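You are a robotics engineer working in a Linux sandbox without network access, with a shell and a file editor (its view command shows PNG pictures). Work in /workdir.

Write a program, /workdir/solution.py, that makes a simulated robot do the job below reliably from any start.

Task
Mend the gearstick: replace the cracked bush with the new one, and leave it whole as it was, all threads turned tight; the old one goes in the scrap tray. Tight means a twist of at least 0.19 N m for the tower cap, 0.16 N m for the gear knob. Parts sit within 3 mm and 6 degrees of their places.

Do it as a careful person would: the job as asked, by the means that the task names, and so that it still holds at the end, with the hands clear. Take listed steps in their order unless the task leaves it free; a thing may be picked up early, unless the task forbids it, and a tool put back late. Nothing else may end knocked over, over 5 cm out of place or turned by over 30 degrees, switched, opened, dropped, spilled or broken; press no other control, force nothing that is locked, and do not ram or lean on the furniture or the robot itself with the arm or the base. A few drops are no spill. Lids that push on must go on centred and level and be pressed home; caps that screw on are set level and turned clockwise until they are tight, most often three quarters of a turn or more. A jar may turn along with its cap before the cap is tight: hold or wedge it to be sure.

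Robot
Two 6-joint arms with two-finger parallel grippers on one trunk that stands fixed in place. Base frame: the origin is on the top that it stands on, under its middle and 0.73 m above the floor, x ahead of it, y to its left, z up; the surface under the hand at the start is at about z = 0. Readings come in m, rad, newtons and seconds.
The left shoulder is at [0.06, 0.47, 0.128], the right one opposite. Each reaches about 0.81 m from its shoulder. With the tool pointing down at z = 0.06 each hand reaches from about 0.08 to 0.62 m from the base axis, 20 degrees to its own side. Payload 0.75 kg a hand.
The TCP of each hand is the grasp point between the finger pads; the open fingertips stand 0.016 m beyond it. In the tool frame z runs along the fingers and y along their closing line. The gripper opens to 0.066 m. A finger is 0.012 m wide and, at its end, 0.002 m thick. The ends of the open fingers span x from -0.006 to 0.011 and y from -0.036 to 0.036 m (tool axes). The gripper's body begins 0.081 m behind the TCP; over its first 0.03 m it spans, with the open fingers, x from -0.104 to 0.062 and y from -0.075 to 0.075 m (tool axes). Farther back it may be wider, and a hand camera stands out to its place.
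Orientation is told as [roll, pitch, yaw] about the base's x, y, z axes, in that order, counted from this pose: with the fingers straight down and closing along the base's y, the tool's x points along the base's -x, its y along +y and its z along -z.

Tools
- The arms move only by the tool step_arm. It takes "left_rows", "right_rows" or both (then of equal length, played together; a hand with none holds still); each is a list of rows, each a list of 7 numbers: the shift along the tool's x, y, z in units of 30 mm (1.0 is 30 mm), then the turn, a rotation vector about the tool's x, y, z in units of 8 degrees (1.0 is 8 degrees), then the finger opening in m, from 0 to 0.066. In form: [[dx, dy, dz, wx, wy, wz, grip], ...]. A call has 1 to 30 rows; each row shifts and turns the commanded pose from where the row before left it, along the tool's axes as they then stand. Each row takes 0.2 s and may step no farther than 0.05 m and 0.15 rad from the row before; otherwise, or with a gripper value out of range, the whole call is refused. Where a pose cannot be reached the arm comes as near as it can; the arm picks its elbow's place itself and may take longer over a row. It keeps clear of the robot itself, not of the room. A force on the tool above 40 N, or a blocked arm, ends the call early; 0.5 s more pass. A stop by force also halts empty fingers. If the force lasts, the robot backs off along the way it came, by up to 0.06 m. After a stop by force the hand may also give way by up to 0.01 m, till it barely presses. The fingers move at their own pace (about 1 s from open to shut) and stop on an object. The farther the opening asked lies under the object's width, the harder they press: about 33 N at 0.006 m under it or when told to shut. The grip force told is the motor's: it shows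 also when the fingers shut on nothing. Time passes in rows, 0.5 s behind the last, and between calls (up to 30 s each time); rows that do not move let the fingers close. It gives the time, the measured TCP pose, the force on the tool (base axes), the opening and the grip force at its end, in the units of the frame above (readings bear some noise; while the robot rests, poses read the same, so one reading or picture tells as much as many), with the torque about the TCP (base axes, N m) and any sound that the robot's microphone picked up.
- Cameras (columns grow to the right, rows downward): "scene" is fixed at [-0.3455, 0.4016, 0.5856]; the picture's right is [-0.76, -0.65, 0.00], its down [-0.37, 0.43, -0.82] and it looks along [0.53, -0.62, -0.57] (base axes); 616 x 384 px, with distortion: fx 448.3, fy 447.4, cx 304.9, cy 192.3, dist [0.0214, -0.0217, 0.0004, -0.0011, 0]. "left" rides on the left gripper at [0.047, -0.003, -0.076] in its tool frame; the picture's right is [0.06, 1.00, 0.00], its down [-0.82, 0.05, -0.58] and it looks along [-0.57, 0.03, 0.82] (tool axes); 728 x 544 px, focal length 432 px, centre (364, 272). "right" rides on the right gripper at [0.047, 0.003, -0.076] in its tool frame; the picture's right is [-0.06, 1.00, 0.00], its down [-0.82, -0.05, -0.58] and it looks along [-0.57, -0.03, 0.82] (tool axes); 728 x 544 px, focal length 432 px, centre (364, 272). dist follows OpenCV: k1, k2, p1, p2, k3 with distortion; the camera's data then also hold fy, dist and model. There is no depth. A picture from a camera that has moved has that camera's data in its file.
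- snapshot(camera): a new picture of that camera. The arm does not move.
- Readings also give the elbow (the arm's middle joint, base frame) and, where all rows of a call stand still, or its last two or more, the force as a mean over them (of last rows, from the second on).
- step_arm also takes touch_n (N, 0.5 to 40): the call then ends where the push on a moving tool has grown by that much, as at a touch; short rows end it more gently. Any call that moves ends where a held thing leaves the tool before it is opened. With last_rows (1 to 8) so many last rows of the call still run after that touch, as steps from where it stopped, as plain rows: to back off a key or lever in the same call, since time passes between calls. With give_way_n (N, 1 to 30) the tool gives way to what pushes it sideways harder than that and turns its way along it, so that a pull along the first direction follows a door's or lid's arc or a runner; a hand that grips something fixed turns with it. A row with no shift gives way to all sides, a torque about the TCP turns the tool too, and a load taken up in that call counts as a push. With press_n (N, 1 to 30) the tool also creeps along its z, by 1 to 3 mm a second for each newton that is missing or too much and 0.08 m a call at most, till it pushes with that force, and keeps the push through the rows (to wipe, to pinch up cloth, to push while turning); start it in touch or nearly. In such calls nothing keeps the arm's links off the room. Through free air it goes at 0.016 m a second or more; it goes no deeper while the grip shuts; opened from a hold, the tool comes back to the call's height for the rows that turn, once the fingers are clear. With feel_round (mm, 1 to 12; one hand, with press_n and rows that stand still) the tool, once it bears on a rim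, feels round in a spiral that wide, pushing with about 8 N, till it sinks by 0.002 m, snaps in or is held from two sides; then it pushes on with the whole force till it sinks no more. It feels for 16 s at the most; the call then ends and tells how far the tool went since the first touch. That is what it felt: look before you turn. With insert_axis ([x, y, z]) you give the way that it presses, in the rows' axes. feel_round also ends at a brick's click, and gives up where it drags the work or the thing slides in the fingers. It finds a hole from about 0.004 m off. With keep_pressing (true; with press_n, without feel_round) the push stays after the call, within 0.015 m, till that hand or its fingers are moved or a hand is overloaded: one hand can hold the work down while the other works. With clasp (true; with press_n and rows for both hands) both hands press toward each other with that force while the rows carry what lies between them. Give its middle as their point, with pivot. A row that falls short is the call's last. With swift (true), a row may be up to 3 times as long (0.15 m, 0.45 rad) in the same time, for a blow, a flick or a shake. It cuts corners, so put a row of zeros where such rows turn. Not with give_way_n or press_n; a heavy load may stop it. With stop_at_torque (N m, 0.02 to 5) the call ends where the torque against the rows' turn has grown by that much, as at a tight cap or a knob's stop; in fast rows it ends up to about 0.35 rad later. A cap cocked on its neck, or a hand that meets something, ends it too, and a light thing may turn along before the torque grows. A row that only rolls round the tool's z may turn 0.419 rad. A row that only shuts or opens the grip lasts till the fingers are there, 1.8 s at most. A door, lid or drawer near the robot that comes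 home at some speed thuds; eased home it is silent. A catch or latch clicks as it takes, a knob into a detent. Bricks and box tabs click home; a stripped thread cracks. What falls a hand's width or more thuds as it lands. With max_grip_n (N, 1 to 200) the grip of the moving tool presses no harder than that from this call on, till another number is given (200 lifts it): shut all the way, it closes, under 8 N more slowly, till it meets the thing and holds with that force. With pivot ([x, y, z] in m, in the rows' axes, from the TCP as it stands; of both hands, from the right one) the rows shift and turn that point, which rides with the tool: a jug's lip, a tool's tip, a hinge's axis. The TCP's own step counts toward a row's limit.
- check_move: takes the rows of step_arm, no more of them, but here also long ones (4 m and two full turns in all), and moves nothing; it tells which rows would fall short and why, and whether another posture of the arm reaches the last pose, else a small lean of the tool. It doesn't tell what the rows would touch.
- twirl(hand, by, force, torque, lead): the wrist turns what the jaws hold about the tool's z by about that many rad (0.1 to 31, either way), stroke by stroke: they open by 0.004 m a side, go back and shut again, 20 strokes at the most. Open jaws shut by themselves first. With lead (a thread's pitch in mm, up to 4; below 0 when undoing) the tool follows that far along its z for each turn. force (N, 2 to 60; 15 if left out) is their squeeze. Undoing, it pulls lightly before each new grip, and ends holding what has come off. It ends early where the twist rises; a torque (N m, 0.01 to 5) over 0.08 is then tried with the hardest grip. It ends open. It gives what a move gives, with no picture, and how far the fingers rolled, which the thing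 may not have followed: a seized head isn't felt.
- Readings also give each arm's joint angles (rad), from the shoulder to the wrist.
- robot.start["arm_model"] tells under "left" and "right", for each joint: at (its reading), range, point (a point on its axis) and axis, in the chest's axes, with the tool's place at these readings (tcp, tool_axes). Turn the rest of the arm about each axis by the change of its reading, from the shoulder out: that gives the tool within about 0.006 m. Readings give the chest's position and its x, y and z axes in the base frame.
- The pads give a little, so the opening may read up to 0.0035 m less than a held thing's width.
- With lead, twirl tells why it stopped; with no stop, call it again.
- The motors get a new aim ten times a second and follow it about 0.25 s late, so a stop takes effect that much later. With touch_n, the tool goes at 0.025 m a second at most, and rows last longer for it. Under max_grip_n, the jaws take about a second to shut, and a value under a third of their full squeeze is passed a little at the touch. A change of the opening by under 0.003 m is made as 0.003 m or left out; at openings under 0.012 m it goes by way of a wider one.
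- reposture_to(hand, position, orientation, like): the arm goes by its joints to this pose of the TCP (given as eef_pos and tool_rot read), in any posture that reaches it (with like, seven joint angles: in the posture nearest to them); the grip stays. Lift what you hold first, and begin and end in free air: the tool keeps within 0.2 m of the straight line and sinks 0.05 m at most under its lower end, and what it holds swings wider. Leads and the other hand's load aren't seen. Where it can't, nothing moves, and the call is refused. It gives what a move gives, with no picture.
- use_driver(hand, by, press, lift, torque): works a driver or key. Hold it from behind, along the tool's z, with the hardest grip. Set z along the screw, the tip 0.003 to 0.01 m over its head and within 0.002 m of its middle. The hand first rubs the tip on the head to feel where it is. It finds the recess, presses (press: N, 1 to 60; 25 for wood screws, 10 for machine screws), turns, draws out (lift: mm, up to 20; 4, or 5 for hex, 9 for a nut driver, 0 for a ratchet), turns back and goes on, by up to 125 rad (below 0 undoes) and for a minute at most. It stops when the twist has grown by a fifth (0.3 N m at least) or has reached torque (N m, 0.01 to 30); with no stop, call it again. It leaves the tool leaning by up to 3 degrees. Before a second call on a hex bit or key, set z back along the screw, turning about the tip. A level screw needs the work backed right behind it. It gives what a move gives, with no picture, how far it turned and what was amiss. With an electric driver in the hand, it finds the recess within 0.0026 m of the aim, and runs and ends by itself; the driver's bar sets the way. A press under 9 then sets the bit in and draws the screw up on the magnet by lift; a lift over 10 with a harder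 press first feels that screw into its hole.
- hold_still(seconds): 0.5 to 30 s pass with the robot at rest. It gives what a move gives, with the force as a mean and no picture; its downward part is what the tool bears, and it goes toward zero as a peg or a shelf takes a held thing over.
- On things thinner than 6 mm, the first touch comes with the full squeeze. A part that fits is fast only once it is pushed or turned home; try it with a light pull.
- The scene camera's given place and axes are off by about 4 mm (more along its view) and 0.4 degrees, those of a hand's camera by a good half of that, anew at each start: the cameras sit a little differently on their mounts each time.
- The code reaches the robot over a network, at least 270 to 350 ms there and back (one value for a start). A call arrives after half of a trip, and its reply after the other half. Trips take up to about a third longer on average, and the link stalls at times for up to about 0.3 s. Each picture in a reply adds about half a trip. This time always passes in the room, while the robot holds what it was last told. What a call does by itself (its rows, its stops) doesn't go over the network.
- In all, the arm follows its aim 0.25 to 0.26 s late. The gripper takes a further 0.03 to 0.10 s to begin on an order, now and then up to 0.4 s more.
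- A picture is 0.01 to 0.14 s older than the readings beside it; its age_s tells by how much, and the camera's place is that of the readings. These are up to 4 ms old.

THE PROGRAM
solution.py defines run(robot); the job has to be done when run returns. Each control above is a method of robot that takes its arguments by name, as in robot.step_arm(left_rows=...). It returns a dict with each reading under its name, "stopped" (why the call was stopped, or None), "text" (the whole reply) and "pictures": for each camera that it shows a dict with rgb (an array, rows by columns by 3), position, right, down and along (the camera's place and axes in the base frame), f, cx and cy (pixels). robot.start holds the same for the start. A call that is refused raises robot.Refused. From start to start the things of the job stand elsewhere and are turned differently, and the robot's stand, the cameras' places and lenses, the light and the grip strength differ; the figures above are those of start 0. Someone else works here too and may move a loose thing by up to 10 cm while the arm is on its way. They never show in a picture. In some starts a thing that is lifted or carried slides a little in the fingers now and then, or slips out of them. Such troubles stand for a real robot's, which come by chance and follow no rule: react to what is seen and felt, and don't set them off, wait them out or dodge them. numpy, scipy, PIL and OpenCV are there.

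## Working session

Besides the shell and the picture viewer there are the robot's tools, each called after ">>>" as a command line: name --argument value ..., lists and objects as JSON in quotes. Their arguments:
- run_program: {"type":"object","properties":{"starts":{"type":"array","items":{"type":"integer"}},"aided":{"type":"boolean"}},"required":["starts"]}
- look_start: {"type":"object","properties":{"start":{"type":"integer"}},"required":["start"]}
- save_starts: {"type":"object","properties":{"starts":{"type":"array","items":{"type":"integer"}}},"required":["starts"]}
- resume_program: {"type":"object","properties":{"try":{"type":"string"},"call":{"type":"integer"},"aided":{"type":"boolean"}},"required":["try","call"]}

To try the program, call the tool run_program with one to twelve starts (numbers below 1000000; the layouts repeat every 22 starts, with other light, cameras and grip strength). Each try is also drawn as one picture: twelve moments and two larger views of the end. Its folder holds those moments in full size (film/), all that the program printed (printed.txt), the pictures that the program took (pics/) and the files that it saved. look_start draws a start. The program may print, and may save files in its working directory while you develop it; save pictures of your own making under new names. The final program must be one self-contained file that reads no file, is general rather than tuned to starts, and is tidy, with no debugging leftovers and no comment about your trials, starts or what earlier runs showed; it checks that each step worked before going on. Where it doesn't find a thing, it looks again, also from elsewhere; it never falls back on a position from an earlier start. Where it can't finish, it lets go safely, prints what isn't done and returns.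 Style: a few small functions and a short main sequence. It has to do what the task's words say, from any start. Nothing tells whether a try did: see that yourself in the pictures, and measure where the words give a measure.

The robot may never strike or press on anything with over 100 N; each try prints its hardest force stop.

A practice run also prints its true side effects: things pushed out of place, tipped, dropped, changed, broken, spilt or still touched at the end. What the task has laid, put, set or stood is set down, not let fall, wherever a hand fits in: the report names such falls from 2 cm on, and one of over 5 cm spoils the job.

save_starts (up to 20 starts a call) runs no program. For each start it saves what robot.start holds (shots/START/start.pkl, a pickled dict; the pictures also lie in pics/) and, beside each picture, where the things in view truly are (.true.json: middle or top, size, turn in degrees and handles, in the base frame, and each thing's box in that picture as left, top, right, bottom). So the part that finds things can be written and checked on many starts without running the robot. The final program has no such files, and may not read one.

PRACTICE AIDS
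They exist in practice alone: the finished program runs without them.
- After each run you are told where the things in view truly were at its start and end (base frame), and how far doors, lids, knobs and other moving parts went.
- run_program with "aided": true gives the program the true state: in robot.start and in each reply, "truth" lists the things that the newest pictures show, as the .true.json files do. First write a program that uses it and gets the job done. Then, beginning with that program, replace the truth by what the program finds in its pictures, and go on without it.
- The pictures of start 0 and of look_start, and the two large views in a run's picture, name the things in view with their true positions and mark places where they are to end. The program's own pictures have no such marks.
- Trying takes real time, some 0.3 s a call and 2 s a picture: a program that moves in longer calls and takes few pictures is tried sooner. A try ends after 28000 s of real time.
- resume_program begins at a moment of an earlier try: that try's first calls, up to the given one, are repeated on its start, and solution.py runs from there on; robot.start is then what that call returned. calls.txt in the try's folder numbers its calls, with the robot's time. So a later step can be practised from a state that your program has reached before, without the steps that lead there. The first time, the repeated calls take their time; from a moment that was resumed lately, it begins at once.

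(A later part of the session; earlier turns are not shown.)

```bash
cd /workdir; sed -n 1,420p dev/sol.py
```

```text
"""Mend the gearstick: take it apart, scrap the cracked bush, fit the new one and build it up again.

Things are found by their colour and measured by fitting their outlines to the edges in a hand camera's
picture. Such fits also tell each hand how far its own readings are off. Shapes are written in millimetres,
all other lengths in metres.
"""
from collections import namedtuple
from contextlib import suppress
from dataclasses import dataclass, replace
from itertools import product

import cv2
import numpy as np
from numpy.linalg import inv, norm
from scipy.spatial.transform import Rotation


class Mishap(Exception):
    """A step did not work out."""


# ---------------------------------------------------------------- geometry

X, Y, Z = np.eye(3)


def turn(vector):
    return Rotation.from_rotvec(vector).as_matrix()


def rotvec(R):
    return Rotation.from_matrix(R).as_rotvec()


def pose(R=np.eye(3), p=(0, 0, 0)):
    T = np.eye(4)
    T[:3, :3], T[:3, 3] = R, p
    return T


def moved(T, shift):
    return pose(T[:3, :3], T[:3, 3] + shift)


def at_height(T, z):
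    return moved(T, Z * (z - T[2, 3]))


def apply(T, points):
    return points @ T[:3, :3].T + T[:3, 3]


def heading(vector):
    return np.arctan2(vector[1], vector[0])


def wrap(angle):
    return (angle + np.pi) % (2 * np.pi) - np.pi


def pointing_down(yaw, lean=0.0):
    """Orientation of a tool that points down and then leans about its closing line."""
    return turn(Z * yaw) @ np.diag([-1.0, 1, -1]) @ turn(Y * lean)


def tilt_of(hold):
    """How far the tool has to lean for a part with this pose in tool axes to be upright."""
    return np.arctan2(hold[0, 2], -hold[2, 2])


# ---------------------------------------------------------------- what the things look like

Shape = namedtuple('Shape', 'solids tops bottoms')      # convex bodies; flat faces seen from above; from below


def lathe(*profile):
    """Points of a round body with these (height, radius) pairs."""
    a = np.linspace(0, 2 * np.pi, 48, endpoint=False)
    return np.vstack([np.c_[r * np.cos(a), r * np.sin(a), np.full_like(a, z)] for z, r in profile]) / 1000


def block(x, y, *heights):
    return np.array(list(product((-x, x), (-y, y), heights))) / 1000


def turned(solids, tops=(), bottoms=()):
    return Shape([lathe(*s) for s in solids], [lathe(t) for t in tops], [lathe(b) for b in bottoms])


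def raised(shape, z, floor):
    """The shape lifted by z, less what is sunk below floor."""
    return Shape(*([np.maximum(body + Z * z, (-1, -1, floor)) for body in group] for group in shape))


# Colours: bounds on log(red / green), log(blue / green) and log(green), each less that of the table's mat.
MAT = (-0.07, -0.08, -1.4), (0.06, 0.08, 1.0)
WOOD = (0.2, -0.6, -1.4), (0.48, -0.08, 1.0)
PALE = (0.06, -0.05, -0.6), (0.21, 0.17, 2.0)
BLACK = (0.06, -0.05, -4.0), (0.25, 0.2, -0.45)
RED = (0.5, -0.3, -4.0), (3.0, 0.3, 1.0)
NAVY = (-0.2, 0.14, -2.0), (0.04, 0.38, 0.6)
BLUE = (-1.5, 0.4, -4.0), (-0.1, 2.0, 1.0)


@dataclass(frozen=True, eq=False)
class Part:
    name: str
    colour: tuple
    shape: Shape            # about its middle, z up
    seat: float             # height of its middle on the gearstick
    width: float
    grip: float             # the TCP is this far above its middle when it is held
    squeeze: float          # N
    pitch: float = 0.0      # of its thread
    thread: float = 0.0     # how far it rises on the thread
    lying: float = np.pi / 2    # its tilt when it has fallen over
    bulk: float = 0.0       # how far above its middle the middle of its outline is


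BUSH = turned([[(-10, 15), (-9.3, 15.5), (9.6, 15.5), (10, 14.7)]], [(9.7, 15.3), (10, 5.55)], [(-10, 15), (-10, 13.3)])
OLD_BUSH = Part('cracked bush', WOOD, BUSH, 0.064, 0.031, 0.018, 20)
NEW_BUSH = Part('new bush', PALE, BUSH, 0.064, 0.031, 0.016, 20)
SPRING = Part('spring', BLUE, turned([[(-8, 7.8), (-7, 8.8), (7, 8.8), (8, 7.8)]], [(7, 6)], [(-7, 6)]),
              0.082, 0.018, 0.011, 12)
CAP = Part('tower cap', PALE, turned([[(-22.5, 26.4), (13.6, 26.4), (17, 25.3)], [(17, 12), (22, 12)]],
                                     [(17, 25.3), (22, 12), (22, 6.6)], [(-22.5, 26.4), (-22.5, 22)]),
           0.077, 0.053, 0.010, 25, pitch=0.002, thread=0.007)
GAITER = Part('gaiter', BLACK, turned([[(-19, 21.7), (-12, 21.7)], [(-12, 16), (-4.8, 20), (-0.6, 14.2)],
                                       [(-0.6, 14.2), (3.4, 16.4), (7.2, 10.4)], [(7.2, 10.4), (10.7, 12.7), (13.7, 7.9)],
                                       [(13.7, 7.9), (18.6, 7.9)]], [(18.6, 5.3)], [(-19, 21.7), (-19, 11.6)]),
              0.113, 0.044, -0.001, 8, lying=2.0, bulk=-0.005)
KNOB = Part('gear knob', RED, turned([[(-19, 12.5), (-12.5, 13.5)], [(-12.5, 13.5), (-5.5, 16.5), (1.4, 18.7),
                                       (5.4, 19), (13, 16), (16.7, 10.5), (18.3, 3)]], [(13, 16)], [(-19, 12.5)]),
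            0.171, 0.038, 0.010, 25, pitch=0.00125, thread=0.008, lying=1.4)
STACK = [NEW_BUSH, SPRING, CAP, GAITER, KNOB]

TOWER_TOP, LEVER_TIP = 0.062, 0.160
LEVER = turned([[(62, 5), (149, 5)], [(149, 3.9), (160, 3.9)]], [(160, 3.2)])
BASE = [turned([[(22, 21.7), (61.5, 21.7)]], [(61.5, 21.7)]), Shape([block(30.7, 43.9, 12, 22.5)], [], []),
        Shape([block(55, 75, 0, 12.5)], [block(54.6, 74.6, 12.5)], [])]

# A finger's sharp corners, then the rest of it (tool axes, y from its pad), and the body of the gripper.
FINGER = np.array([(-23.86, 6.09, -46), (-1.69, -0.15, 14.46), (7.02, -0.08, 14.54), (8.12, 2.09, 14.21),
                   (15.76, 18.21, -23.33), (25, 60, -40), (-35, 60, -50), (-35, 8, -62)]) / 1000
GRIPPER = np.mgrid[-0.104:0.07:18j, -0.075:0.075:16j, -0.16:-0.07:7j].reshape(3, -1).T


def fingers(opening, corners=FINGER):
    return [(corners + Y * opening / 2) * (1, side, 1) for side in (1, -1)]


def below(part):
    """The parts that go on the lever before this one."""
    return STACK[:STACK.index(part)] if part in STACK else []


def lowest(part, T):
    return apply(T, np.vstack(part.shape.solids))[:, 2].min()


def top_of(part):
    return part.seat + np.vstack(part.shape.solids)[:, 2].max()


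def lever_above(z):
    return raised(LEVER, 0, z)


def gearstick(parts):
    """Shapes of the gearstick with these parts on it, from the top down."""
    shapes = [raised(part.shape, part.seat, TOWER_TOP) for part in reversed(parts)] + BASE
    first = int(KNOB in parts)
    shapes.insert(first, lever_above(np.vstack(shapes[first].solids)[:, 2].max()))
    return shapes


# ---------------------------------------------------------------- seeing

CELL = 0.004
TABLE = np.mgrid[-0.1:0.46:CELL, -0.48:0.48:CELL].transpose(1, 2, 0)
UPENDED = pose(turn(X * np.pi))
FIXED = 1e-5            # the doubt about what a fit is not to change


def tones_of(rgb):
    r, g, b = cv2.split(np.log(cv2.GaussianBlur(rgb.astype(np.float32), (0, 0), 1.2) + 6))
    return np.dstack([r - g, b - g, g])


def mat_tone(rgb):
    tones = tones_of(rgb)
    greenish = (tones[..., :2] < -0.01).all(2) & (tones[..., 2] > 3.8)
    if greenish.mean() < 0.03:
        raise Mishap('the table is not in view')
    return np.median(tones[greenish], 0)


def best_of(fits):
    return max(fits, key=lambda fit: fit[1])


class View:
    """A picture and the place that it was taken from."""

    def __init__(self, picture, camera, mat):
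        self.focal, self.centre = picture['f'], np.array([picture['cx'], picture['cy']]) - 0.5
        self.camera, self.tones = camera, tones_of(picture['rgb']) - mat
        glare = (picture['rgb'].max(2) > 250) & (picture['rgb'].min(2) > 215)
        self.tones[glare] = np.mean(PALE, 0)        # overexposed white has lost the camera's colour cast
        self.image = cv2.GaussianBlur(np.sqrt(picture['rgb'].astype(np.float32)), (0, 0), 0.7)
        self.hidden = np.zeros(self.image.shape[:2], np.uint8)

    def project(self, points):
        points = (points - self.camera[:3, 3]) @ self.camera[:3, :3]
        return np.float32(points[..., :2] / np.maximum(points[..., 2:], 0.005) * self.focal + self.centre)

    def point_at(self, pixel, z):
        ray = self.camera[:3, :3] @ np.r_[pixel - self.centre, self.focal]
        return self.camera[:3, 3] + ray * (z - self.camera[2, 3]) / ray[2]

    def silhouette(self, solids, T, grow=0):
        mask = np.zeros_like(self.hidden)
        for body in solids:
            cv2.fillConvexPoly(mask, np.int32(cv2.convexHull(self.project(apply(T, body))) * 8), 1, shift=3)
        return cv2.dilate(mask, None, iterations=grow)

    def mask(self, colour):
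        return cv2.inRange(self.tones, *colour) & 1 - self.hidden

    def from_above(self, colour, z):
        """Which cells of the table show this colour at height z."""
        pixels = self.project(np.dstack([TABLE, np.full(TABLE.shape[:2], z)]))
        return cv2.remap(self.mask(colour), pixels, None, cv2.INTER_NEAREST)

    def is_plain(self, face, T):
        """Whether what is seen of a flat face is evenly bright."""
        seen = cv2.erode(self.silhouette([face], T), None, iterations=2) > self.hidden
        return seen.any() and np.ptp(np.percentile(self.tones[seen, 2], (15, 85))) < 0.6

    def stands_out(self, part, T):
        """1 for a part that is seen all round against other colours, less otherwise."""
        ring = self.silhouette(part.shape.solids, T, 7) - self.silhouette(part.shape.solids, T, 2) > self.hidden
        whole = 20 * part.width * self.focal / norm((self.camera - T)[:3, 3])       # pixels in such a ring
        return (ring.sum() - 0.8 * self.mask(part.colour)[ring].sum()) / max(ring.sum(), whole)

    def rim(self, body, hidden):
        """Visible points along a convex body's outline, each with its outward normal in the picture."""
        corners = cv2.convexHull(self.project(body), returnPoints=False)[:, 0]
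        hull = body[np.r_[corners, corners[0]]]
        sides = np.diff(self.project(hull), axis=0)
        length = np.r_[0, np.cumsum(norm(sides, axis=1))]
        along = np.arange(1.5, min(length[-1], 5000), 3)
        points = np.stack([np.interp(along, length, c) for c in hull.T], 1)
        normals = sides[np.searchsorted(length, along) - 1] @ [[0, -1], [1, 0]]
        u, v = np.round(self.project(points)).astype(int).T
        seen = (u > 3) & (v > 3) & (u < hidden.shape[1] - 4) & (v < hidden.shape[0] - 4)
        seen[seen] = hidden[v[seen], u[seen]] == 0
        return np.c_[points, normals / norm(normals, axis=1)[:, None]][seen]

    def outline(self, shapes, T):
        """Visible edge points and normals of shapes of which each hides the later ones."""
        edges, hidden, eye = [], self.hidden, apply(inv(T), self.camera[:3, 3])
        for solids, tops, bottoms in shapes:
            mask = self.silhouette(solids, T)
            inside = cv2.erode(mask, None, iterations=2)
            faces = [f for f in tops if f[0, 2] < eye[2]] + [f for f in bottoms if f[0, 2] > eye[2]]
            edges += [self.rim(apply(T, body), hidden | inside) for body in solids]
            edges += [self.rim(apply(T, face), hidden | 1 - inside) for face in faces]
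            hidden = hidden | cv2.dilate(mask, None, iterations=2)
        return np.hsplit(np.vstack(edges), [3])

    def nearest_edges(self, pixels, normals, reach):
        """How many pixels along each normal a clear edge lies, and how strong it is."""
        t = np.arange(-reach - 1, reach + 1.1, 0.5)
        lines = pixels[:, None] + t[:, None] * normals[:, None]
        beside = (normals @ [[0, 1], [-1, 0]])[:, None]
        colours = np.mean([cv2.remap(self.image, np.float32(lines + k * beside), None, cv2.INTER_LINEAR,
                                     borderMode=cv2.BORDER_REPLICATE) for k in (-1.5, 0, 1.5)], 0)
        slope, t = norm(colours[:, 2:] - colours[:, :-2], axis=2), t[2:-2]
        a, b, c = slope[:, :-2], slope[:, 1:-1], slope[:, 2:]
        merit = np.minimum(b, 1.5) * (b >= a) * (b >= c) * np.exp(-(t / reach) ** 2)
        best = np.arange(len(b)), merit.argmax(1)
        fraction = (a - c)[best] / np.minimum((a + c - 2 * b)[best], -1e-6) / 4
        return t[best[1]] + np.clip(fraction, -0.25, 0.25), b[best] * (merit[best] > 0)

    def fit_from(self, shapes, guess, doubt, reaches):
        T, stiffness = guess, np.diag(1 / np.square(doubt))
        for reach in reaches:
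            points, normals = self.outline(shapes, T)
            if len(points) < 15:
                return guess, 0.0
            pixels = self.project(points)
            offset, strength = self.nearest_edges(pixels, normals, reach)
            pull = np.stack([((self.project(points + 1e-3 * e) - pixels) * normals).sum(1) for e in (X, Y, Z)], 1)
            J = 1e3 * np.c_[pull, np.cross(points - T[:3, 3], pull)]
            back, x = np.r_[guess[:3, 3] - T[:3, 3], rotvec(guess[:3, :3] @ T[:3, :3].T)], np.zeros(6)
            for scale in np.array([2, 1, 0.6, 0.4, 0.3, 0.25]) * reach:
                weight = np.minimum(strength, 1) / (1 + ((offset - J @ x) / scale) ** 2) ** 2 * 4 / reach ** 2
                x = np.linalg.solve(J.T * weight @ J + stiffness, J.T * weight @ offset + stiffness @ back)
            T = pose(turn(x[3:]) @ T[:3, :3], T[:3, 3] + x[:3])
        return T, np.mean((abs(offset - J @ x) < 1) * np.minimum(strength / 0.5, 1))

    def fit(self, shapes, guesses, doubt, reaches=(16, 12, 9, 6, 4, 3, 2, 2)):
        """The pose that best lays the shapes' outlines on edges, and the share of them that then lies on one.

        doubt tells how far a guess may be off: along x, y and z, then about them.
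        """
        return best_of(self.fit_from(shapes, guess, doubt, reaches) for guess in guesses)

    def fit_part(self, part, guesses, doubt, unlikely=()):
        """The pose of a part, or None, and how well its outline and colour match.

        What comes of an unlikely guess, either way round, counts only if it is clearly better.
        """
        T, score = self.fit([part.shape], guesses, doubt)
        if unlikely:
            other, _ = self.fit([part.shape], unlikely, doubt)
            ends = around(other, 0.002) + around(other @ UPENDED, 0.002) + around(T @ UPENDED, 0.002)
            other, rival = self.fit([part.shape], ends, doubt)
            T, score = (other, rival) if rival > 1.12 * score else (T, score)
        if part is SPRING and apply(inv(T), self.camera[:3, 3])[2] < 0:     # either end of it may be the top
            T = T @ UPENDED
        area = self.silhouette(part.shape.solids, T) > self.hidden
        coloured = (area & self.mask(part.colour)).sum() / max(area.sum(), 1)
        return (T, score * coloured) if score > (0.45 if coloured > 0.35 else 0.8) else (None, 0.0)


def around(T, step, axes=(X, Y)):
    """Guesses on a small grid about a pose."""
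    return [moved(T, step * np.dot(k, axes)) for k in product((0, -1, 1), repeat=len(axes))]


def find_plate(view):
    """Rough pose of the gearstick's plate, or None."""
    evidence = 1.0 * view.from_above(NAVY, 0.012) - view.from_above(MAT, 0.012) - view.from_above(WOOD, 0.012)
    grid, found = np.mgrid[-30:31, -30:31].transpose(1, 2, 0) * CELL, []
    for yaw in np.radians(np.arange(0, 180, 4)):
        outside = (abs(grid @ turn(Z * yaw)[:2, :2]) - (0.055, 0.075)).max(2)
        kernel = 2.0 * (outside < 0) - (outside < 0.02)
        match = cv2.filter2D(evidence, -1, kernel / abs(kernel).sum(), borderType=cv2.BORDER_CONSTANT)
        found.append((match.max(), yaw, *TABLE.reshape(-1, 2)[match.argmax()]))
    score, yaw, x, y = max(found)
    return pose(turn(Z * yaw), (x, y, 0)) if score > 0.35 else None


def make_out(view, part, pixel):
    """Fit a part at this pixel: standing, or else upside down, aslant or lying, on the table or the board."""
    turns = [np.eye(3), turn(X * np.pi)]
    turns += [turn(Z * k * np.pi / 6) @ turn(X * tilt) for k in range(12) for tilt in (0.45, part.lying)]
    stances = [pose(R, view.point_at(pixel, floor - lowest(part, pose(R)) + R[2, 2] * part.bulk) - R[:, 2] * part.bulk)
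               for R in turns for floor in (0.001, 0.01)]
    standing, doubt = around(stances[0], 0.004) + around(stances[1], 0.004), (0.01, 0.01, 0.005, 0.2, 0.2, 0.2)
    T, match = view.fit_part(part, standing, doubt, stances[2:])
    fits = [(T, match)]
    if T is not None and T[2, 2] < 0.5:     # its ribs may have been taken for its outline: come from the outside
        nearer = [moved(U, k * (view.camera - T)[:3, 3]) for U in (T, T @ UPENDED) for k in (0.04, 0.08, 0.12)]
        fits += [view.fit_part(part, [guess], doubt) for U in nearer for guess in around(U, 0.002)]
    return best_of([(T, match * view.stands_out(part, T)) for T, match in fits if T is not None] + [(None, 0.0)])


def lies_on_ground(view, pixel, radius):
    """Whether it is mostly the mat, the board or the tray that shows round a patch of this size."""
    ring = cv2.circle(np.zeros_like(view.hidden), np.int32(pixel).tolist(), int(1.5 * radius), 1, 3) > view.hidden
    return ring.any() and (view.mask(MAT) | view.mask(WOOD) | view.mask(RED))[ring].mean() > 0.4


def find_part(view, part, gear, near, within):
    """Pose of a part that lies about within this distance of a point, or None."""
    view.hidden |= view.silhouette([lathe((20, 27), (100, 27), (160, 6)), *BASE[1].solids], gear)
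    margin = cv2.distanceTransform(np.pad(1 - view.hidden, 1), cv2.DIST_L2, 5)
    mask = cv2.morphologyEx(view.mask(part.colour), cv2.MORPH_OPEN, np.ones((3, 3)))
    _, _, stats, centres = cv2.connectedComponentsWithStats(mask)
    found = [make_out(view, part, view.project(near)) if within < 0.05 else (None, 0.36)]
    for area, centre in zip(stats[1:, cv2.CC_STAT_AREA], centres[1:]):
        middle = view.point_at(centre, 0.004 + part.width / 2)
        distance = norm(middle - view.camera[:3, 3])
        radius = part.width / 2 * view.focal / distance
        in_view = margin[int(centre[1]), int(centre[0])] > 0.8 * radius and distance < 0.55
        off_robot = middle[0] > -0.07 and norm(middle[:2]) > 0.08 and np.hypot(middle[0], abs(middle[1]) - 0.47) > 0.15
        if in_view and off_robot and norm(middle - near) < within and 0.25 < area / (np.pi * radius ** 2) < 2.5:
            if norm(middle - gear[:3, 3]) < 0.1 or lies_on_ground(view, centre, radius):
                found.append(make_out(view, part, centre))
    return best_of(found)[0]


def room_in(cells):
    """For each of these cells of the table, how far they reach all round it."""
    return cv2.distanceTransform(cv2.medianBlur(cells, 3), cv2.DIST_L2, 5) * CELL


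def reddest(view):
    """The middle of the biggest red patch on the right of the table, and the room there."""
    red = cv2.morphologyEx(view.from_above(RED, 0.035), cv2.MORPH_CLOSE, np.ones((11, 11)))
    room = room_in(red) * (TABLE[..., 0] < 0.33) * (TABLE[..., 1] < -0.05)
    return np.r_[TABLE[room > room.max() - 0.003].mean(0), 0], room.max()


def free_spot(view, hand):
    """The roomiest level place for a part within easy reach, or None."""
    room = np.maximum(room_in(view.from_above(MAT, 0)), room_in(view.from_above(WOOD, 0.009)))
    x, y = TABLE[..., 0], TABLE[..., 1] * hand.sign
    lever, trunk, shoulder = (norm(TABLE - p[:2], axis=2) for p in (hand.gear[:, 3], np.zeros(2), hand.pivots[0]))
    allowed = (0.05 < x) & (x < 0.3) & (y > 0.04) & (lever > 0.12) & (trunk > 0.15) & (shoulder > 0.25)
    merit = allowed * (np.minimum(room, 0.052) - 0.02 * (lever + np.maximum(0.15 - x, 0)))
    return np.r_[TABLE.reshape(-1, 2)[merit.argmax()], 0] if merit.max() > 0.028 else None


# ---------------------------------------------------------------- moving

OPEN, EMPTY = 0.066, 0.011      # the widest opening; under the other the fingers hold no part
CARRY = 0.22            # height of the TCP at which the hand and its load clear the gearstick
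REACH = 0.53            # how far from its shoulder the hand gets at that height
STROKE = 2.85           # how far the wrist rolls either way
MAX_LEAN = 0.65         # how far the hand may lean next to the table
ELBOW_ROOM = 0.525      # how far to the left the wall lets an elbow go
LINK, WRIST = 0.303, 0.2    # lengths of upper arm and forearm, and from the wrist to the TCP
STIFFNESS = 1300        # N per metre that the command lies beyond a touch
JOINTS = [0, 1, 3, 4, 5, 6]
DEAD_BAND = np.array([3, 9, 4.5, 1, 0.5, 3]) / 1000     # how far friction makes each joint trail its command
```

```bash
cd /workdir; sed -n 420,780p dev/sol.py
```

```text
def clearance(points, posts):
    """How far points stay from upright posts, each a place, a radius and a height; more than 2 cm doesn't count."""
    return min([0.02] + [np.maximum(norm(points[:, :2] - p[:2], axis=1) - r, points[:, 2] - z).min()
                         for p, r, z in posts])


class Hand:
    """One arm. Its poses are corrected by what its camera has seen of the gearstick."""

    def __init__(self, robot, side, parked):
        self.robot, self.side, self.sign = robot, side, 1 if side == 'left' else -1
        self.parked = parked        # where loose parts were last seen or put
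        model = robot.start['arm_model'][side]
        self.zeros, self.axes = np.array(model['at'])[JOINTS], np.array(model['axis'])[JOINTS]
        self.pivots = np.array(model['point'])[JOINTS] + robot.start['chest position']
        self.skew, self.sag, self.trail = np.eye(3), 0.0, np.zeros(6)
        self.opening, self.load, self.hold = OPEN, None, None       # the part held, and its pose in tool axes
        self.gear = self.mat = self.spot = self.other = None
        self.read(robot.start)
        picture = robot.start['pictures'][side]
        axes = Rotation.from_matrix(np.transpose([picture[k] for k in ('right', 'down', 'along')])).as_matrix()
        self.mount = inv(self.tool) @ pose(axes, picture['position'])

    def read(self, reply):
        self.angles = np.array(reply[self.side + '_joint angles'])[JOINTS]
        R = Rotation.from_euler('xyz', reply[self.side + '_tool_rot']).as_matrix() @ pointing_down(0)
        self.reading = pose(R, reply[self.side + '_eef_pos'])
        self.width = reply[self.side + '_width']
        self.push, self.twist = reply[self.side + '_ft_force'][2], reply[self.side + '_moment'][2]

    @property
    def tool(self):
        swing = turn(self.axes[0] * self.angles[0])
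        return pose(swing @ self.skew @ swing.T @ self.reading[:3, :3], self.reading[:3, 3] + Z * self.sag)

    def set_gear(self, seen, yaw):
        """Correct the hand's pose so that the gearstick as seen stands level on the table, turned by yaw."""
        fix, swing, tcp = turn(Z * yaw) @ seen[:3, :3].T, turn(self.axes[0] * self.angles[0]), self.tool[:3, 3]
        foot = tcp + fix @ (seen[:3, 3] - tcp)
        self.skew, self.sag = swing.T @ fix @ swing @ self.skew, self.sag - foot[2]
        self.gear = pose(turn(Z * yaw), foot * (1, 1, 0))

    def look(self, in_tool_axes=False):
        picture = self.robot.snapshot(camera=self.side)['pictures'][self.side]
        if self.mat is None:
            self.mat = mat_tone(picture['rgb'])
        tool = pose() if in_tool_axes else self.tool
        view = View(picture, tool @ self.mount, self.mat)
        view.hidden = view.silhouette(fingers(self.width), tool, 3)
        if self.load and not in_tool_axes:
            view.hidden |= view.silhouette(self.load.shape.solids, tool @ self.hold, 6)
        return view

    def jacobian(self):
        T, columns = pose(), []
        for axis, pivot, angle in zip(self.axes, self.pivots, self.angles - self.zeros):
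            w = T[:3, :3] @ axis
            columns.append(np.r_[np.cross(w, self.reading[:3, 3] - apply(T, pivot)), w])
            T = T @ pose(turn(axis * angle), pivot) @ pose(p=-pivot)
        return np.transpose(columns)

    def error(self, target):
        tool = self.tool
        return np.r_[target[:3, 3] - tool[:3, 3], rotvec(target[:3, :3] @ tool[:3, :3].T)]

    def row(self, shift=(0, 0, 0), spin=(0, 0, 0)):
        return [*np.divide(shift, 0.03).tolist(), *(np.degrees(spin) / 8).tolist(), self.opening]

    def play(self, rows, **options):
        for first in range(0, len(rows), 30):
            reply = self.robot.step_arm(**{self.side + '_rows': rows[first:first + 30]}, **options)
            self.read(reply)
            if reply['stopped']:
                self.trail = np.zeros(6)
                raise Mishap(reply['stopped'])
            if self.load and self.width < EMPTY:
                raise Mishap(f'the {self.load.name} is not in the fingers')

    def shift(self, motion):
        """Shift and turn the command by six numbers in base axes."""
        step, spin = self.reading[:3, :3].T @ motion[:3], self.tool[:3, :3].T @ motion[3:]
        n = 1 + int(max(norm(step) / 0.03, norm(spin) / 0.13))
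        self.play([self.row(turn(-spin * i / n) @ step / n, spin / n) for i in range(n)] + [self.row()])

    def nudge(self, target):
        """One move to the target, with an allowance for the joints that have to reverse."""
        J, error, before = self.jacobian(), self.error(target), self.angles
        wanted = np.linalg.solve(J, error)
        trail = np.where(abs(wanted) > 0.002, np.sign(wanted) * DEAD_BAND, self.trail)
        self.shift(error + J @ (trail - self.trail))
        went = self.angles - before
        self.trail = np.where(abs(went) > 0.003, np.sign(went) * DEAD_BAND,
                              np.clip(trail + wanted - went, -DEAD_BAND, DEAD_BAND))

    def go(self, target, tolerance=0.001):
        for _ in range(6):
            self.nudge(target)
            error = self.error(target)
            if self.push > 22:
                self.ease(self.push)
                raise Mishap(f'the {self.side} hand has met something')
            if norm(error * (1, 1, 0.7, 0.06, 0.06, 0.02)) < 1.2 * tolerance:
                return
        if norm(error[:3]) > tolerance + 0.004:
            raise Mishap(f'the {self.side} hand did not get where it was sent')

    def slide(self, target, step=0.004):
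        """Go straight up or down to the target in short steps; False if something holds the hand back."""
        way, lag = np.sign(target[2, 3] - self.tool[2, 3]), 0.0
        while (left := way * (target[2, 3] - self.tool[2, 3])) > 0.002:
            z = self.tool[2, 3] + way * min(step, left + 0.001)
            self.nudge(at_height(target, z))
            lag = max(0.0, lag + way * (z - self.tool[2, 3]))
            if lag > 0.005 and -way * self.push > (11 if way > 0 else 8) or lag > 0.03:
                self.shift(np.r_[-Z * way * lag, 0, 0, 0])
                return False
        return True

    def touch_down(self, target):
        """Sink towards the target till the push on the hand rises; returns by how many newtons."""
        pushes = []
        while self.tool[2, 3] > target[2, 3] and len(pushes) < 30:
            self.nudge(at_height(target, self.tool[2, 3] - 0.003))
            pushes.append(self.push)
            friction = max(np.median(pushes[:4]), 3)
            if len(pushes) > 2 and self.push > friction + 5:
                return self.push - friction
        raise Mishap(f'the {self.load.name} found nothing to rest on')

    def ease(self, push):
        """Take this much push off the command."""
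        self.shift(np.r_[Z * push / STIFFNESS, 0, 0, 0])

    def stir(self, radius):
        """Go twice round a small level circle."""
        path = [radius * turn(Z * angle) @ X for angle in np.linspace(0, 4 * np.pi, 17)]
        self.play([self.row(step) for step in np.diff([0 * X, *path, 0 * X], axis=0)] + [self.row()])

    def roll(self, angle, pitch=0.0):
        """Turn clockwise about the tool's axis, following a thread."""
        n = 1 + int(abs(angle) / 0.41)
        self.play([self.row(Z * pitch * angle / n / (2 * np.pi), Z * angle / n)] * n)

    def release(self, opening=OPEN):
        self.opening, self.load = min(opening, OPEN), None
        self.play([self.row()])

    def grasp(self, part, place, squeeze):
        place = inv(self.tool) @ place
        across = abs(place[1, 2]) < 0.5
        self.opening, self.load = 0.0, part
        self.hold = pose(pointing_down(0, -tilt_of(place)) if across else place[:3, :3], place[:3, 3] * (1, 0, 1))
        for _ in range(5):
            before = self.width
            self.play([self.row()], max_grip_n=squeeze)
            if before - 0.001 < self.width < part.width + 0.008:
                return

    def bearing(self, point):
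        return heading(point - self.pivots[0])

    def over(self, point, z, wrist=0.0, back=0.0):
        """Pointing down at height z, this much short of a point as seen from the shoulder."""
        bearing = self.bearing(point)
        return at_height(pose(pointing_down(bearing + wrist), point - back * turn(Z * bearing) @ X), z)

    def wrist_at(self, T):
        return wrap(heading(T[:3, 1]) - np.pi / 2 - self.bearing(T[:3, 3]))

    def elbow_y(self, T):
        reach = T[:3, 3] - WRIST * T[:3, 2] - self.pivots[1]
        slope = np.arctan2(reach[2], norm(reach[:2])) + np.arccos(min(norm(reach) / (2 * LINK), 1))
        return self.pivots[1, 1] + LINK * np.cos(slope) * np.sin(heading(reach))

    def aloft(self, T):
        """This pose set upright at carrying height, within reach and with the elbow off the wall."""
        too_far = max(norm((T[:3, 3] - self.pivots[0])[:2]) - REACH, 0)
        T = self.over(T[:3, 3], max(T[2, 3], CARRY), self.wrist_at(T), too_far)
        while self.elbow_y(T) > ELBOW_ROOM - 0.015:
            T = moved(T, -Y * 0.005)
        return T

    def route(self, target):
        """Poses on the way to the target: up, round without passing the wrist's stop, across."""
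        tool = self.tool
        if norm(self.error(target) * (1, 1, 0, 0.1, 0.1, 0.1)) < 0.025:
            return []
        swing = self.wrist_at(target) - self.wrist_at(tool)
        halfway = pose(turn(Z * swing / 2) @ tool[:3, :3], (tool[:3, 3] + target[:3, 3]) / 2)
        far = abs(swing) > 2 or norm(self.error(target)[:2]) > 0.15
        return [self.aloft(T) for T in [tool] * int(tool[2, 3] < CARRY - 0.008) + [halfway] * int(far) + [target]]

    def fly(self, target, tolerance):
        for T in self.route(target):
            self.go(T, 0.008)
        if norm(self.error(target)[:3]) > tolerance or norm(self.error(target)[3:]) > 0.05:
            self.go(target, tolerance)

    def rest(self):
        home = self.over(np.array([0.29, 0.33 * self.sign, 0]), 0.24)
        if norm(self.error(home)[:3]) > 0.04:
            self.fly(home, 0.02)

    def travel(self, target, tolerance=0.006):
        self.other.rest()
        self.fly(target, tolerance)

    def can_reach(self, target):
        poses = [self.tool] + self.route(target) + [target]
        steps = [inv(a) @ b for a, b in zip(poses, poses[1:])]
        rows = [self.row(T[:3, 3], rotvec(T[:3, :3])) for T in steps]
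        return 'short' not in self.robot.check_move(**{self.side + '_rows': rows})['text']

    def choose(self, part, options):
        """Of these (merit, pose) pairs for a part near the table, a good pose that is in reach and has room."""
        stack = max([TOWER_TOP] + [top_of(other) for other in below(part)])
        fixed = [(self.gear[:3, 3], 0.005, LEVER_TIP), (self.gear[:3, 3], 0.027, stack), (np.zeros(3), 0.03, 1)]
        loose = [(p, other.width / 2, 0.055) for other, p in self.parked.items() if other is not part]
        body, ranked = np.vstack([GRIPPER, *fingers(min(part.width + 0.03, OPEN), FINGER[:5])]), []
        for merit, T in options:
            way = T, T @ pose(p=-Z * 0.07), moved(T, Z * 0.05)
            points = np.vstack([apply(P, body) for P in way])
            room = min(clearance(points, fixed), ELBOW_ROOM - max(map(self.elbow_y, way)))
            if room > 0.003 and abs(self.wrist_at(T)) < STROKE:
                room = min(room, clearance(points, loose))
                ranked.append((200 * (merit - (room < 0)) + 300 * room - abs(self.wrist_at(T)), T))
        for _, T in sorted(ranked, key=lambda option: -option[0]):
            if self.can_reach(T):
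                return T
        raise Mishap(f'the {self.side} hand has no room')


# ---------------------------------------------------------------- finding one's way

# The hand's x, y and wrist angle.
LOOKOUTS = [(0.16, 0.24, 0), (0.19, 0.19, -2.4), (0.19, 0.19, 1.6), (0.07, 0.21, 0), (0.34, 0.24, 0.5)]


def survey(hand):
    """Views that between them cover the hand's side of the table."""
    for x, y, wrist in LOOKOUTS:
        hand.travel(hand.over(np.array([x, y * hand.sign, 0]), 0.35, wrist * hand.sign), 0.015)
        yield hand.look()


def calibrate_camera(hand):
    """Find where the camera sits from where it sees the fingers."""
    shape = Shape(fingers(OPEN, FINGER[:5]), [], [])
    for _ in survey(hand):
        view = hand.look(in_tool_axes=True)
        view.hidden[:] = 0
        T, score = view.fit([shape], around(pose(), 0.003), (0.002,) * 3 + (0.002,) * 3, (24, 16, 9, 6, 4, 3, 2, 2))
        if score > 0.35:
            hand.mount = inv(T) @ hand.mount
            return
    raise Mishap(f'the {hand.side} camera does not see the fingers')


def find_gearstick(hand, parts):
    for view in survey(hand):
        plate = find_plate(view)
        if plate is not None:
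            leaning = [plate @ pose(turn([a, b, 0])) for a, b in product((0, -0.06, 0.06), repeat=2)]
            T, score = view.fit(gearstick(parts), leaning, (0.02,) * 3 + (0.1,) * 3)
            if score > 0.5:
                return hand.set_gear(T, heading(T[:3, 0]))
    raise Mishap('the gearstick is not to be seen')


def locate(hand, parts, tilt=FIXED, step=0.004):
    """Update the gearstick's place from a new view and return that; None if it is not where it was."""
    view = hand.look()
    T, score = view.fit(gearstick(parts), around(hand.gear, step), (0.005, 0.005, 0.002, tilt, tilt, 0.05))
    if score < 0.45:
        return None
    tool = hand.tool
    hand.set_gear(T, heading(T[:3, 0]))
    view.camera = hand.tool @ inv(tool) @ view.camera
    return view


def inspect(hand, parts, back=0.06, **doubts):
    """A close view of the gearstick, which is searched for if need be."""
    for again in (hand.gear is None, True):
        if again:
            find_gearstick(hand, parts)
        hand.travel(hand.over(hand.gear[:3, 3], CARRY, back=back))
        view = locate(hand, parts, **doubts)
        if view:
            return view
    raise Mishap('the gearstick cannot be made out')


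def calibrate(hand):
    """Find the hand's tilt from the upright gearstick, and its yaw from two views some way apart."""
    hand.release()
    calibrate_camera(hand)
    read, seen = [], []
    for back in (0.16, 0.03):
        inspect(hand, STACK, back, tilt=0.03, step=0.009)
        read.append(hand.tool[:3, 3])
        seen.append(apply(inv(hand.gear), hand.tool[:3, 3]))
    hand.set_gear(hand.gear, heading(read[1] - read[0]) - heading(seen[1] - seen[0]))


def height_on_lever(hand, part, expected):
    """How far above its seat the part is; None if it is not on the lever."""
    view = inspect(hand, below(part) + [part] * expected)
    if part is not KNOB:
        view.hidden |= view.silhouette(lever_above(top_of(part)).solids, hand.gear, 2)
    guesses = [moved(hand.gear, Z * (part.seat + rise)) for rise in (0, 0.004, 0.008, 0.014)]
    T, match = view.fit_part(part, guesses, (0.0003, 0.0003, 0.004, 0.005, 0.005, FIXED))
    if match < 0.2 or T[2, 3] < part.seat - 0.004 or part is NEW_BUSH and not view.is_plain(part.shape.tops[0], T):
        return None
    return T[2, 3] - part.seat


def check_hold(hand):
    """Measure how the load sits in the fingers."""
    view, part = hand.look(in_tool_axes=True), hand.load
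    if part is GAITER:
        squash = (1, np.clip((hand.width + 0.001) / part.width, 0.82, 1), 1)
        part = replace(part, shape=Shape(*([body * squash for body in group] for group in part.shape)))
    slid = [pose(turn(Y * angle) @ hand.hold[:3, :3], hand.hold[:3, 3] + Z * down)
            for angle, down in ((0.25, 0.003), (-0.25, 0.003), (0, 0.011))]
    T, _ = view.fit_part(part, around(hand.hold, 0.004, (X, Z)), (0.003, 0.0005, 0.003, 0.01, 0.05, 0.01),
                         [guess for start in slid for guess in around(start, 0.004, (X, Z))])
    if T is None:
        raise Mishap(f'the {hand.load.name} cannot be made out in the fingers')
    hand.hold = T


def holds_squarely(hand):
    """Whether the load sits well enough to go on the lever; a threaded one has to run true with the wrist."""
    part, (x, _, z) = hand.load, hand.hold[:3, 3]
    tilt, off = (0.06, 0.003) if part.pitch else (0.15, 0.006)
    return -hand.hold[2, 2] > np.cos(tilt) and abs(x) < off and abs(z - part.grip) < 0.005


# ---------------------------------------------------------------- parts on the table

YAWS = np.radians(np.arange(0, 360, 15))


def snags(T, part, mat):
    """Whether a fingertip at this pose would come down low on anything but the bare mat."""
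    tips = apply(T, np.vstack(fingers(min(part.width + 0.03, OPEN), FINGER[1:4])))
    cells = np.clip((tips[:, :2] - TABLE[0, 0]) / CELL + 0.5, 0, np.subtract(mat.shape, 1)).astype(int)
    return np.any((tips[:, 2] < 0.012) & (mat[tuple(cells.T)] < 0.006))


def grasps(part, place, mat=None):
    """Tool poses that close across a part or on its ends, each after its merit: best is down the part's axis."""
    axis = place[:3, 2] if abs(place[2, 2]) < 0.99 else Z * np.sign(place[2, 2])
    leans = {0, 0.3, MAX_LEAN, min(np.arccos(axis[2]), MAX_LEAN)}
    middle, options = apply(place, Z * part.bulk), []
    for yaw, lean in product(YAWS + heading(axis), leans | {-lean for lean in leans}):
        R = pointing_down(yaw, lean)
        aligned, end_on = -R[:, 2] @ axis, abs(R[:, 1] @ axis)
```

```bash
cd /workdir; sed -n 780,1131p dev/sol.py
```

```text
        aligned, end_on = -R[:, 2] @ axis, abs(R[:, 1] @ axis)
        if not 0.08 < end_on < 0.97:
            off_table = (lowest(part, place) + 0.021 - middle[2]) / np.cos(lean)
            T = pose(R, middle - R[:, 2] * (part.grip - part.bulk if aligned > 0.97 else max(0.007, off_table)))
            options.append((aligned - 0.2 * end_on - (mat is not None and snags(T, part, mat)), T))
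    return options


def approach(hand, part, middle):
    """Go to just before a loose part, looking till two views agree on how it lies; returns its pose."""
    hand.travel(hand.choose(part, grasps(part, pose(p=middle))) @ pose(p=-Z * 0.07), 0.004)
    view = hand.look()
    place, mat = find_part(view, part, hand.gear, middle, 0.14), room_in(view.from_above(MAT, 0))
    for _ in range(4):
        if place is None or lowest(part, place) < -0.007:
            break
        hand.travel(hand.choose(part, grasps(part, place, mat)) @ pose(p=-Z * 0.045), 0.004)
        before, place = place, find_part(hand.look(), part, hand.gear, apply(place, Z * part.bulk), 0.04)
        if place is not None and place[:3, 2] @ before[:3, 2] > 0.98 and norm((place - before)[:3, 3]) < 0.012:
            return place
    raise Mishap(f'the {part.name} is not as it was seen')


def pick_up(hand, part, middle):
    hand.release(part.width + 0.03)
    place = approach(hand, part, middle)
    target = min((T for _, T in grasps(part, place)), key=lambda T: norm(hand.error(T)[3:]))
    if norm(hand.error(target)[3:]) > 0.3:
        raise Mishap(f'the {part.name} lies otherwise than it seemed')
    hand.go(target @ pose(p=-Z * 0.012), 0.002)
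    hand.go(target)
    hand.grasp(part, place, part.squeeze)
    hand.parked.pop(part, None)
    hand.go(moved(hand.tool, Z * 0.04), 0.006)
    check_hold(hand)


def placings(hand, spot):
    """Tool poses that put the load on the spot, each after its merit.

    Best is upright, next lying with its top away from the lever; it should not have far to topple.
    """
    lean, away = np.clip(tilt_of(hand.hold), -MAX_LEAN, MAX_LEAN), spot - hand.gear[:3, 3]
    options = []
    for yaw, share in product(YAWS, (1, 0.7, 0)):
        R = pointing_down(yaw, share * lean)
        place = pose(R) @ hand.hold
        tilt = np.arccos(np.clip(place[2, 2], -1, 1))
        stable = round(tilt / (np.pi / 2)) * np.pi / 2
        merit = np.cos(stable) - 1.5 * abs(tilt - stable) + 0.1 * place[:3, 2] @ away / norm(away)
        options.append((merit, pose(R, spot - place[:3, 3] * (1, 1, 0) - Z * lowest(hand.load, place))))
    return options


def set_down(hand, spot):
    part = hand.load
    target = hand.choose(part, placings(hand, spot))
    hand.travel(moved(target, Z * 0.033), 0.003)
    hand.ease(hand.touch_down(moved(target, -Z * 0.02)))
    if hand.tool[2, 3] > target[2, 3] + 0.023:
        raise Mishap(f'the place for the {part.name} is taken')
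    hand.release(part.width + 0.018)
    hand.parked[part] = spot
    hand.go(hand.tool @ pose(p=-Z * 0.05), 0.008)
    hand.release()


def find_spot(hand):
    for view in survey(hand):
        hand.spot = free_spot(view, hand)
        if hand.spot is not None:
            return
    raise Mishap('there is no free place on the table')


def park(hand):
    if hand.spot is None:
        find_spot(hand)
    spot, hand.spot = hand.spot, None
    set_down(hand, spot)


def search(hands, part):
    """The hand on whose side a loose part lies, and its place; the far ends of the table are searched last."""
    for within, hand in product((0.42, 0.6), hands):
        for view in survey(hand):
            place = find_part(view, part, hand.gear, X * 0.15, within)
            if place is not None:
                hand.spot = free_spot(view, hand)
                return hand if place[1, 3] * hand.sign > 0 else hand.other, place[:3, 3]
    raise Mishap(f'the {part.name} is not to be seen')


def fetch(hands, part):
    """Pick up a loose part, standing it up first if need be; returns the hand that holds it."""
    for _ in range(4):
        hand, place = search(hands, part)
        pick_up(hand, part, place)
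        if holds_squarely(hand):
            return hand
        park(hand)
    raise Mishap(f'the {part.name} does not sit squarely in the fingers')


# ---------------------------------------------------------------- parts on the lever

TIGHT = 0.4             # N m beyond the wrist's own friction: about twice what either thread needs


def grip_on_lever(hand, part, rise, wrist):
    """Take hold of a part that is this far above its seat; returns the torque it takes to roll the empty wrist."""
    foot = hand.gear[:3, 3]
    hand.release(part.width + 0.02)
    hand.roll(hand.wrist_at(hand.tool) - wrist)
    friction = abs(hand.twist)
    target = hand.over(foot, part.seat + rise + part.grip, wrist)
    if hand.tool[2, 3] > target[2, 3] + 0.02:
        hand.go(at_height(target, CARRY), 0.002)
        hand.go(moved(target, Z * 0.012), 0.002)
    hand.go(target)
    hand.grasp(part, moved(hand.gear, Z * (part.seat + rise)), max(part.squeeze, 15))
    return friction


def comes_off(hand):
    return hand.slide(moved(hand.tool, Z * 0.012))


def unscrew(hand, part, rise):
    for stroke in range(12):
        grip_on_lever(hand, part, rise, -STROKE)
        if stroke == 0 and rise > part.thread / 2 and comes_off(hand):
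            return
        hand.roll(-2 * STROKE, part.pitch)
        rise = min(rise + part.pitch * STROKE / np.pi, part.thread)
        if rise > part.thread / 2 and comes_off(hand):
            return
    raise Mishap(f'the {part.name} does not come off its thread')


def unhook(hand):
    """Grip the cap if it has fallen onto the lever's tip and hangs there askew; True if so."""
    view, tip = inspect(hand, []), hand.gear[:3, 3] + Z * LEVER_TIP
    guesses = [pose(turn(Z * yaw) @ turn(X * tilt), tip - Z * 0.021) for yaw in YAWS for tilt in (0.3, 0.8)]
    place, match = view.fit_part(CAP, guesses, (0.005,) * 3 + (0.2,) * 3)
    if match < 0.4 or place[2, 3] < tip[2] - 0.045:
        return False
    targets = (pose(pointing_down(heading(k * place[:3, 2])), place[:3, 3] + Z * 0.008) for k in (1, -1))
    target = min(targets, key=lambda T: abs(hand.wrist_at(T)))
    hand.travel(at_height(target, CARRY), 0.002)
    hand.go(target)
    hand.grasp(CAP, place, CAP.squeeze)
    return True


def draw_off(hand):
    if not hand.slide(at_height(hand.tool, CARRY), 0.015):
        raise Mishap(f'the {hand.load.name} sticks on the lever')
    check_hold(hand)


def lift_off(hand, part):
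    """Take the top part off the lever and hold it clear; False if it is not on the lever."""
    rise = height_on_lever(hand, part, True)
    if rise is None:
        if not (part is CAP and unhook(hand)):
            return False
    elif part.pitch:
        unscrew(hand, part, rise)
    else:
        grip_on_lever(hand, part, rise, 0)
    draw_off(hand)
    return True


def on_lever(hand, z):
    """The tool pose that has the middle of the load on the lever's axis at height z."""
    foot, threaded = hand.gear[:3, 3], bool(hand.load.pitch)
    R = pointing_down(hand.bearing(foot) + STROKE * threaded, 0 if threaded else tilt_of(hand.hold))
    return pose(R, foot + Z * z - R @ hand.hold[:3, 3])


def settle(hand, part):
    """Let the load come to rest on its seat, or press lightly on the start of its thread."""
    push = hand.touch_down(on_lever(hand, part.seat + part.thread - 0.014))
    if part is NEW_BUSH:        # it is a close fit and may be standing on the tower's rim
        hand.stir(0.004)
        push = hand.push
    hand.ease(push - 5 * bool(part.pitch))


def lower_onto_lever(hand, part):
    half = -lowest(part, pose())
    hand.travel(on_lever(hand, LEVER_TIP + half + 0.022), 0.003)
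    check_hold(hand)
    if not holds_squarely(hand):
        raise Mishap(f'the {part.name} has slid in the fingers')
    if not locate(hand, below(part), step=0.002):
        raise Mishap('the gearstick is no longer where it was')
    hand.go(on_lever(hand, LEVER_TIP + half + 0.01))
    if part is not KNOB:
        for z, step in ((LEVER_TIP - half - 0.003, 0.005), (part.seat + part.thread + 0.016, 0.015)):
            if not hand.slide(on_lever(hand, z), step):
                raise Mishap(f'the {part.name} does not go over the lever')
    settle(hand, part)


def start_thread(hand, part):
    """Turn the load onto its thread; it is kept in the hand till a pull shows that it has caught."""
    for _ in range(3):
        hand.roll(2 * STROKE, part.pitch)
        if not comes_off(hand):
            return
        hand.roll(-2 * STROKE)
        settle(hand, part)
    raise Mishap(f'the {part.name} does not catch its thread')


def tighten(hand, part, rise):
    """Screw a part down stroke by stroke, in smaller steps once the twist begins to rise."""
    frictions = []
    for _ in range(12):
        frictions.append(grip_on_lever(hand, part, rise, STROKE))
        hand.play([hand.row()], max_grip_n=200)
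        rolled = twist = 0.0
        while rolled < 2 * STROKE - 0.15:
            step = 0.2 if twist < TIGHT / 3 else 0.08
            hand.roll(step, part.pitch)
            rolled, twist = rolled + step, hand.twist - np.median(frictions)
            if twist > TIGHT:
                return
        rise = max(rise - part.pitch * STROKE / np.pi, 0)
    raise Mishap(f'the {part.name} does not come tight')


def back_off(hand):
    hand.release(hand.width + 0.02)
    hand.go(hand.aloft(hand.tool), 0.006)
    hand.release()


# ---------------------------------------------------------------- the job

def take_off(hands, part):
    hand = hands[0]
    find_spot(hand)
    if lift_off(hand, part):
        park(hand)
    else:
        _, hand.parked[part] = search(hands, part)


def put_on(hands, part):
    hand = hands[0]
    rise = height_on_lever(hand, part, False)
    if rise is None:
        if part is CAP and unhook(hand):
            draw_off(hand)
            park(hand)
        hand, rise = fetch(hands, part), part.thread - part.pitch
        lower_onto_lever(hand, part)
        if part.pitch:
            start_thread(hand, part)
    if part.pitch:
        tighten(hand, part, rise)
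    back_off(hand)
    rise = height_on_lever(hands[0], part, True)
    if rise is None or rise > 0.002:
        take_off(hands, part)
        raise Mishap(f'the {part.name} is not on its seat')


def centre_on_tray(hand, spot):
    """Go over the scrap tray from a place near it; returns a place well inside it, or None."""
    for _ in range(4):
        hand.travel(hand.over(spot, 0.26, back=0.012))
        before, (spot, room) = spot, reddest(hand.look())
        if room < 0.008:
            break
        if room > 0.035 and norm(spot - before) < 0.012:
            return spot
    return None


def find_tray(hand):
    for view in survey(hand):
        spot, room = reddest(view)
        spot = centre_on_tray(hand, spot) if room > 0.008 else None
        if spot is not None:
            return spot
    raise Mishap('the scrap tray is not to be seen')


def scrap(hands, part):
    hand = hands[1]
    spot = find_tray(hand)
    if not lift_off(hand, part) and fetch(hands[::-1], part) is not hand:
        lower_onto_lever(hand.other, part)      # the lever is where one hand can pass it to the other
        back_off(hand.other)
        if not lift_off(hand, part):
            raise Mishap(f'the {part.name} has not changed hands')
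    spot = centre_on_tray(hand, spot)
    spot = find_tray(hand) if spot is None else spot
    set_down(hand, spot)
    hand.travel(hand.over(spot, 0.16, back=0.02))
    view = hand.look()
    place, _ = make_out(view, part, view.project(spot + Z * 0.014))
    if place is None or view.from_above(RED, 0)[norm(TABLE - place[:2, 3], axis=2) < 0.04].mean() < 0.4:
        raise Mishap(f'the {part.name} is not in the tray')


def let_go(hand):
    """Free the hand without dropping what it holds."""
    hand.read(hand.robot.hold_still(seconds=1))
    loaded = hand.load and hand.width > EMPTY
    if loaded and norm(hand.error(hand.gear)[:2]) < 0.03:
        loaded = hand.slide(at_height(hand.tool, max(hand.tool[2, 3], CARRY)), 0.01)
    if loaded:
        with suppress(Mishap):
            check_hold(hand)
        park(hand)
    else:
        back_off(hand)


def attempt(hands, job, step, *arguments):
    """Do a step, and again after a mishap; True once it has worked."""
    for _ in range(8):
        try:
            for hand in hands:
                if hand.opening < OPEN:
                    let_go(hand)
            step(*arguments)
            return True
        except (Mishap, hands[0].robot.Refused) as mishap:
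            print(f'Trouble ({job}): {mishap}')
    return False


def run(robot):
    parked = {}
    hands = left, right = Hand(robot, 'left', parked), Hand(robot, 'right', parked)
    left.other, right.other = right, left
    steps = [(f'calibrate the {hand.side} hand', calibrate, hand) for hand in (right, left)]
    steps += [(f'take off the {part.name}', take_off, hands, part) for part in (KNOB, GAITER, CAP, SPRING)]
    steps += [('scrap the cracked bush', scrap, hands, OLD_BUSH)]
    steps += [(f'put on the {part.name}', put_on, hands, part) for part in STACK]
    while steps and attempt(hands, *steps[0]):
        steps.pop(0)
    for hand in hands:
        attempt(hands, 'clear the hands', hand.rest)
    print('Not done: ' + ', '.join(step[0] for step in steps) if steps else 'The gearstick is mended.')
```

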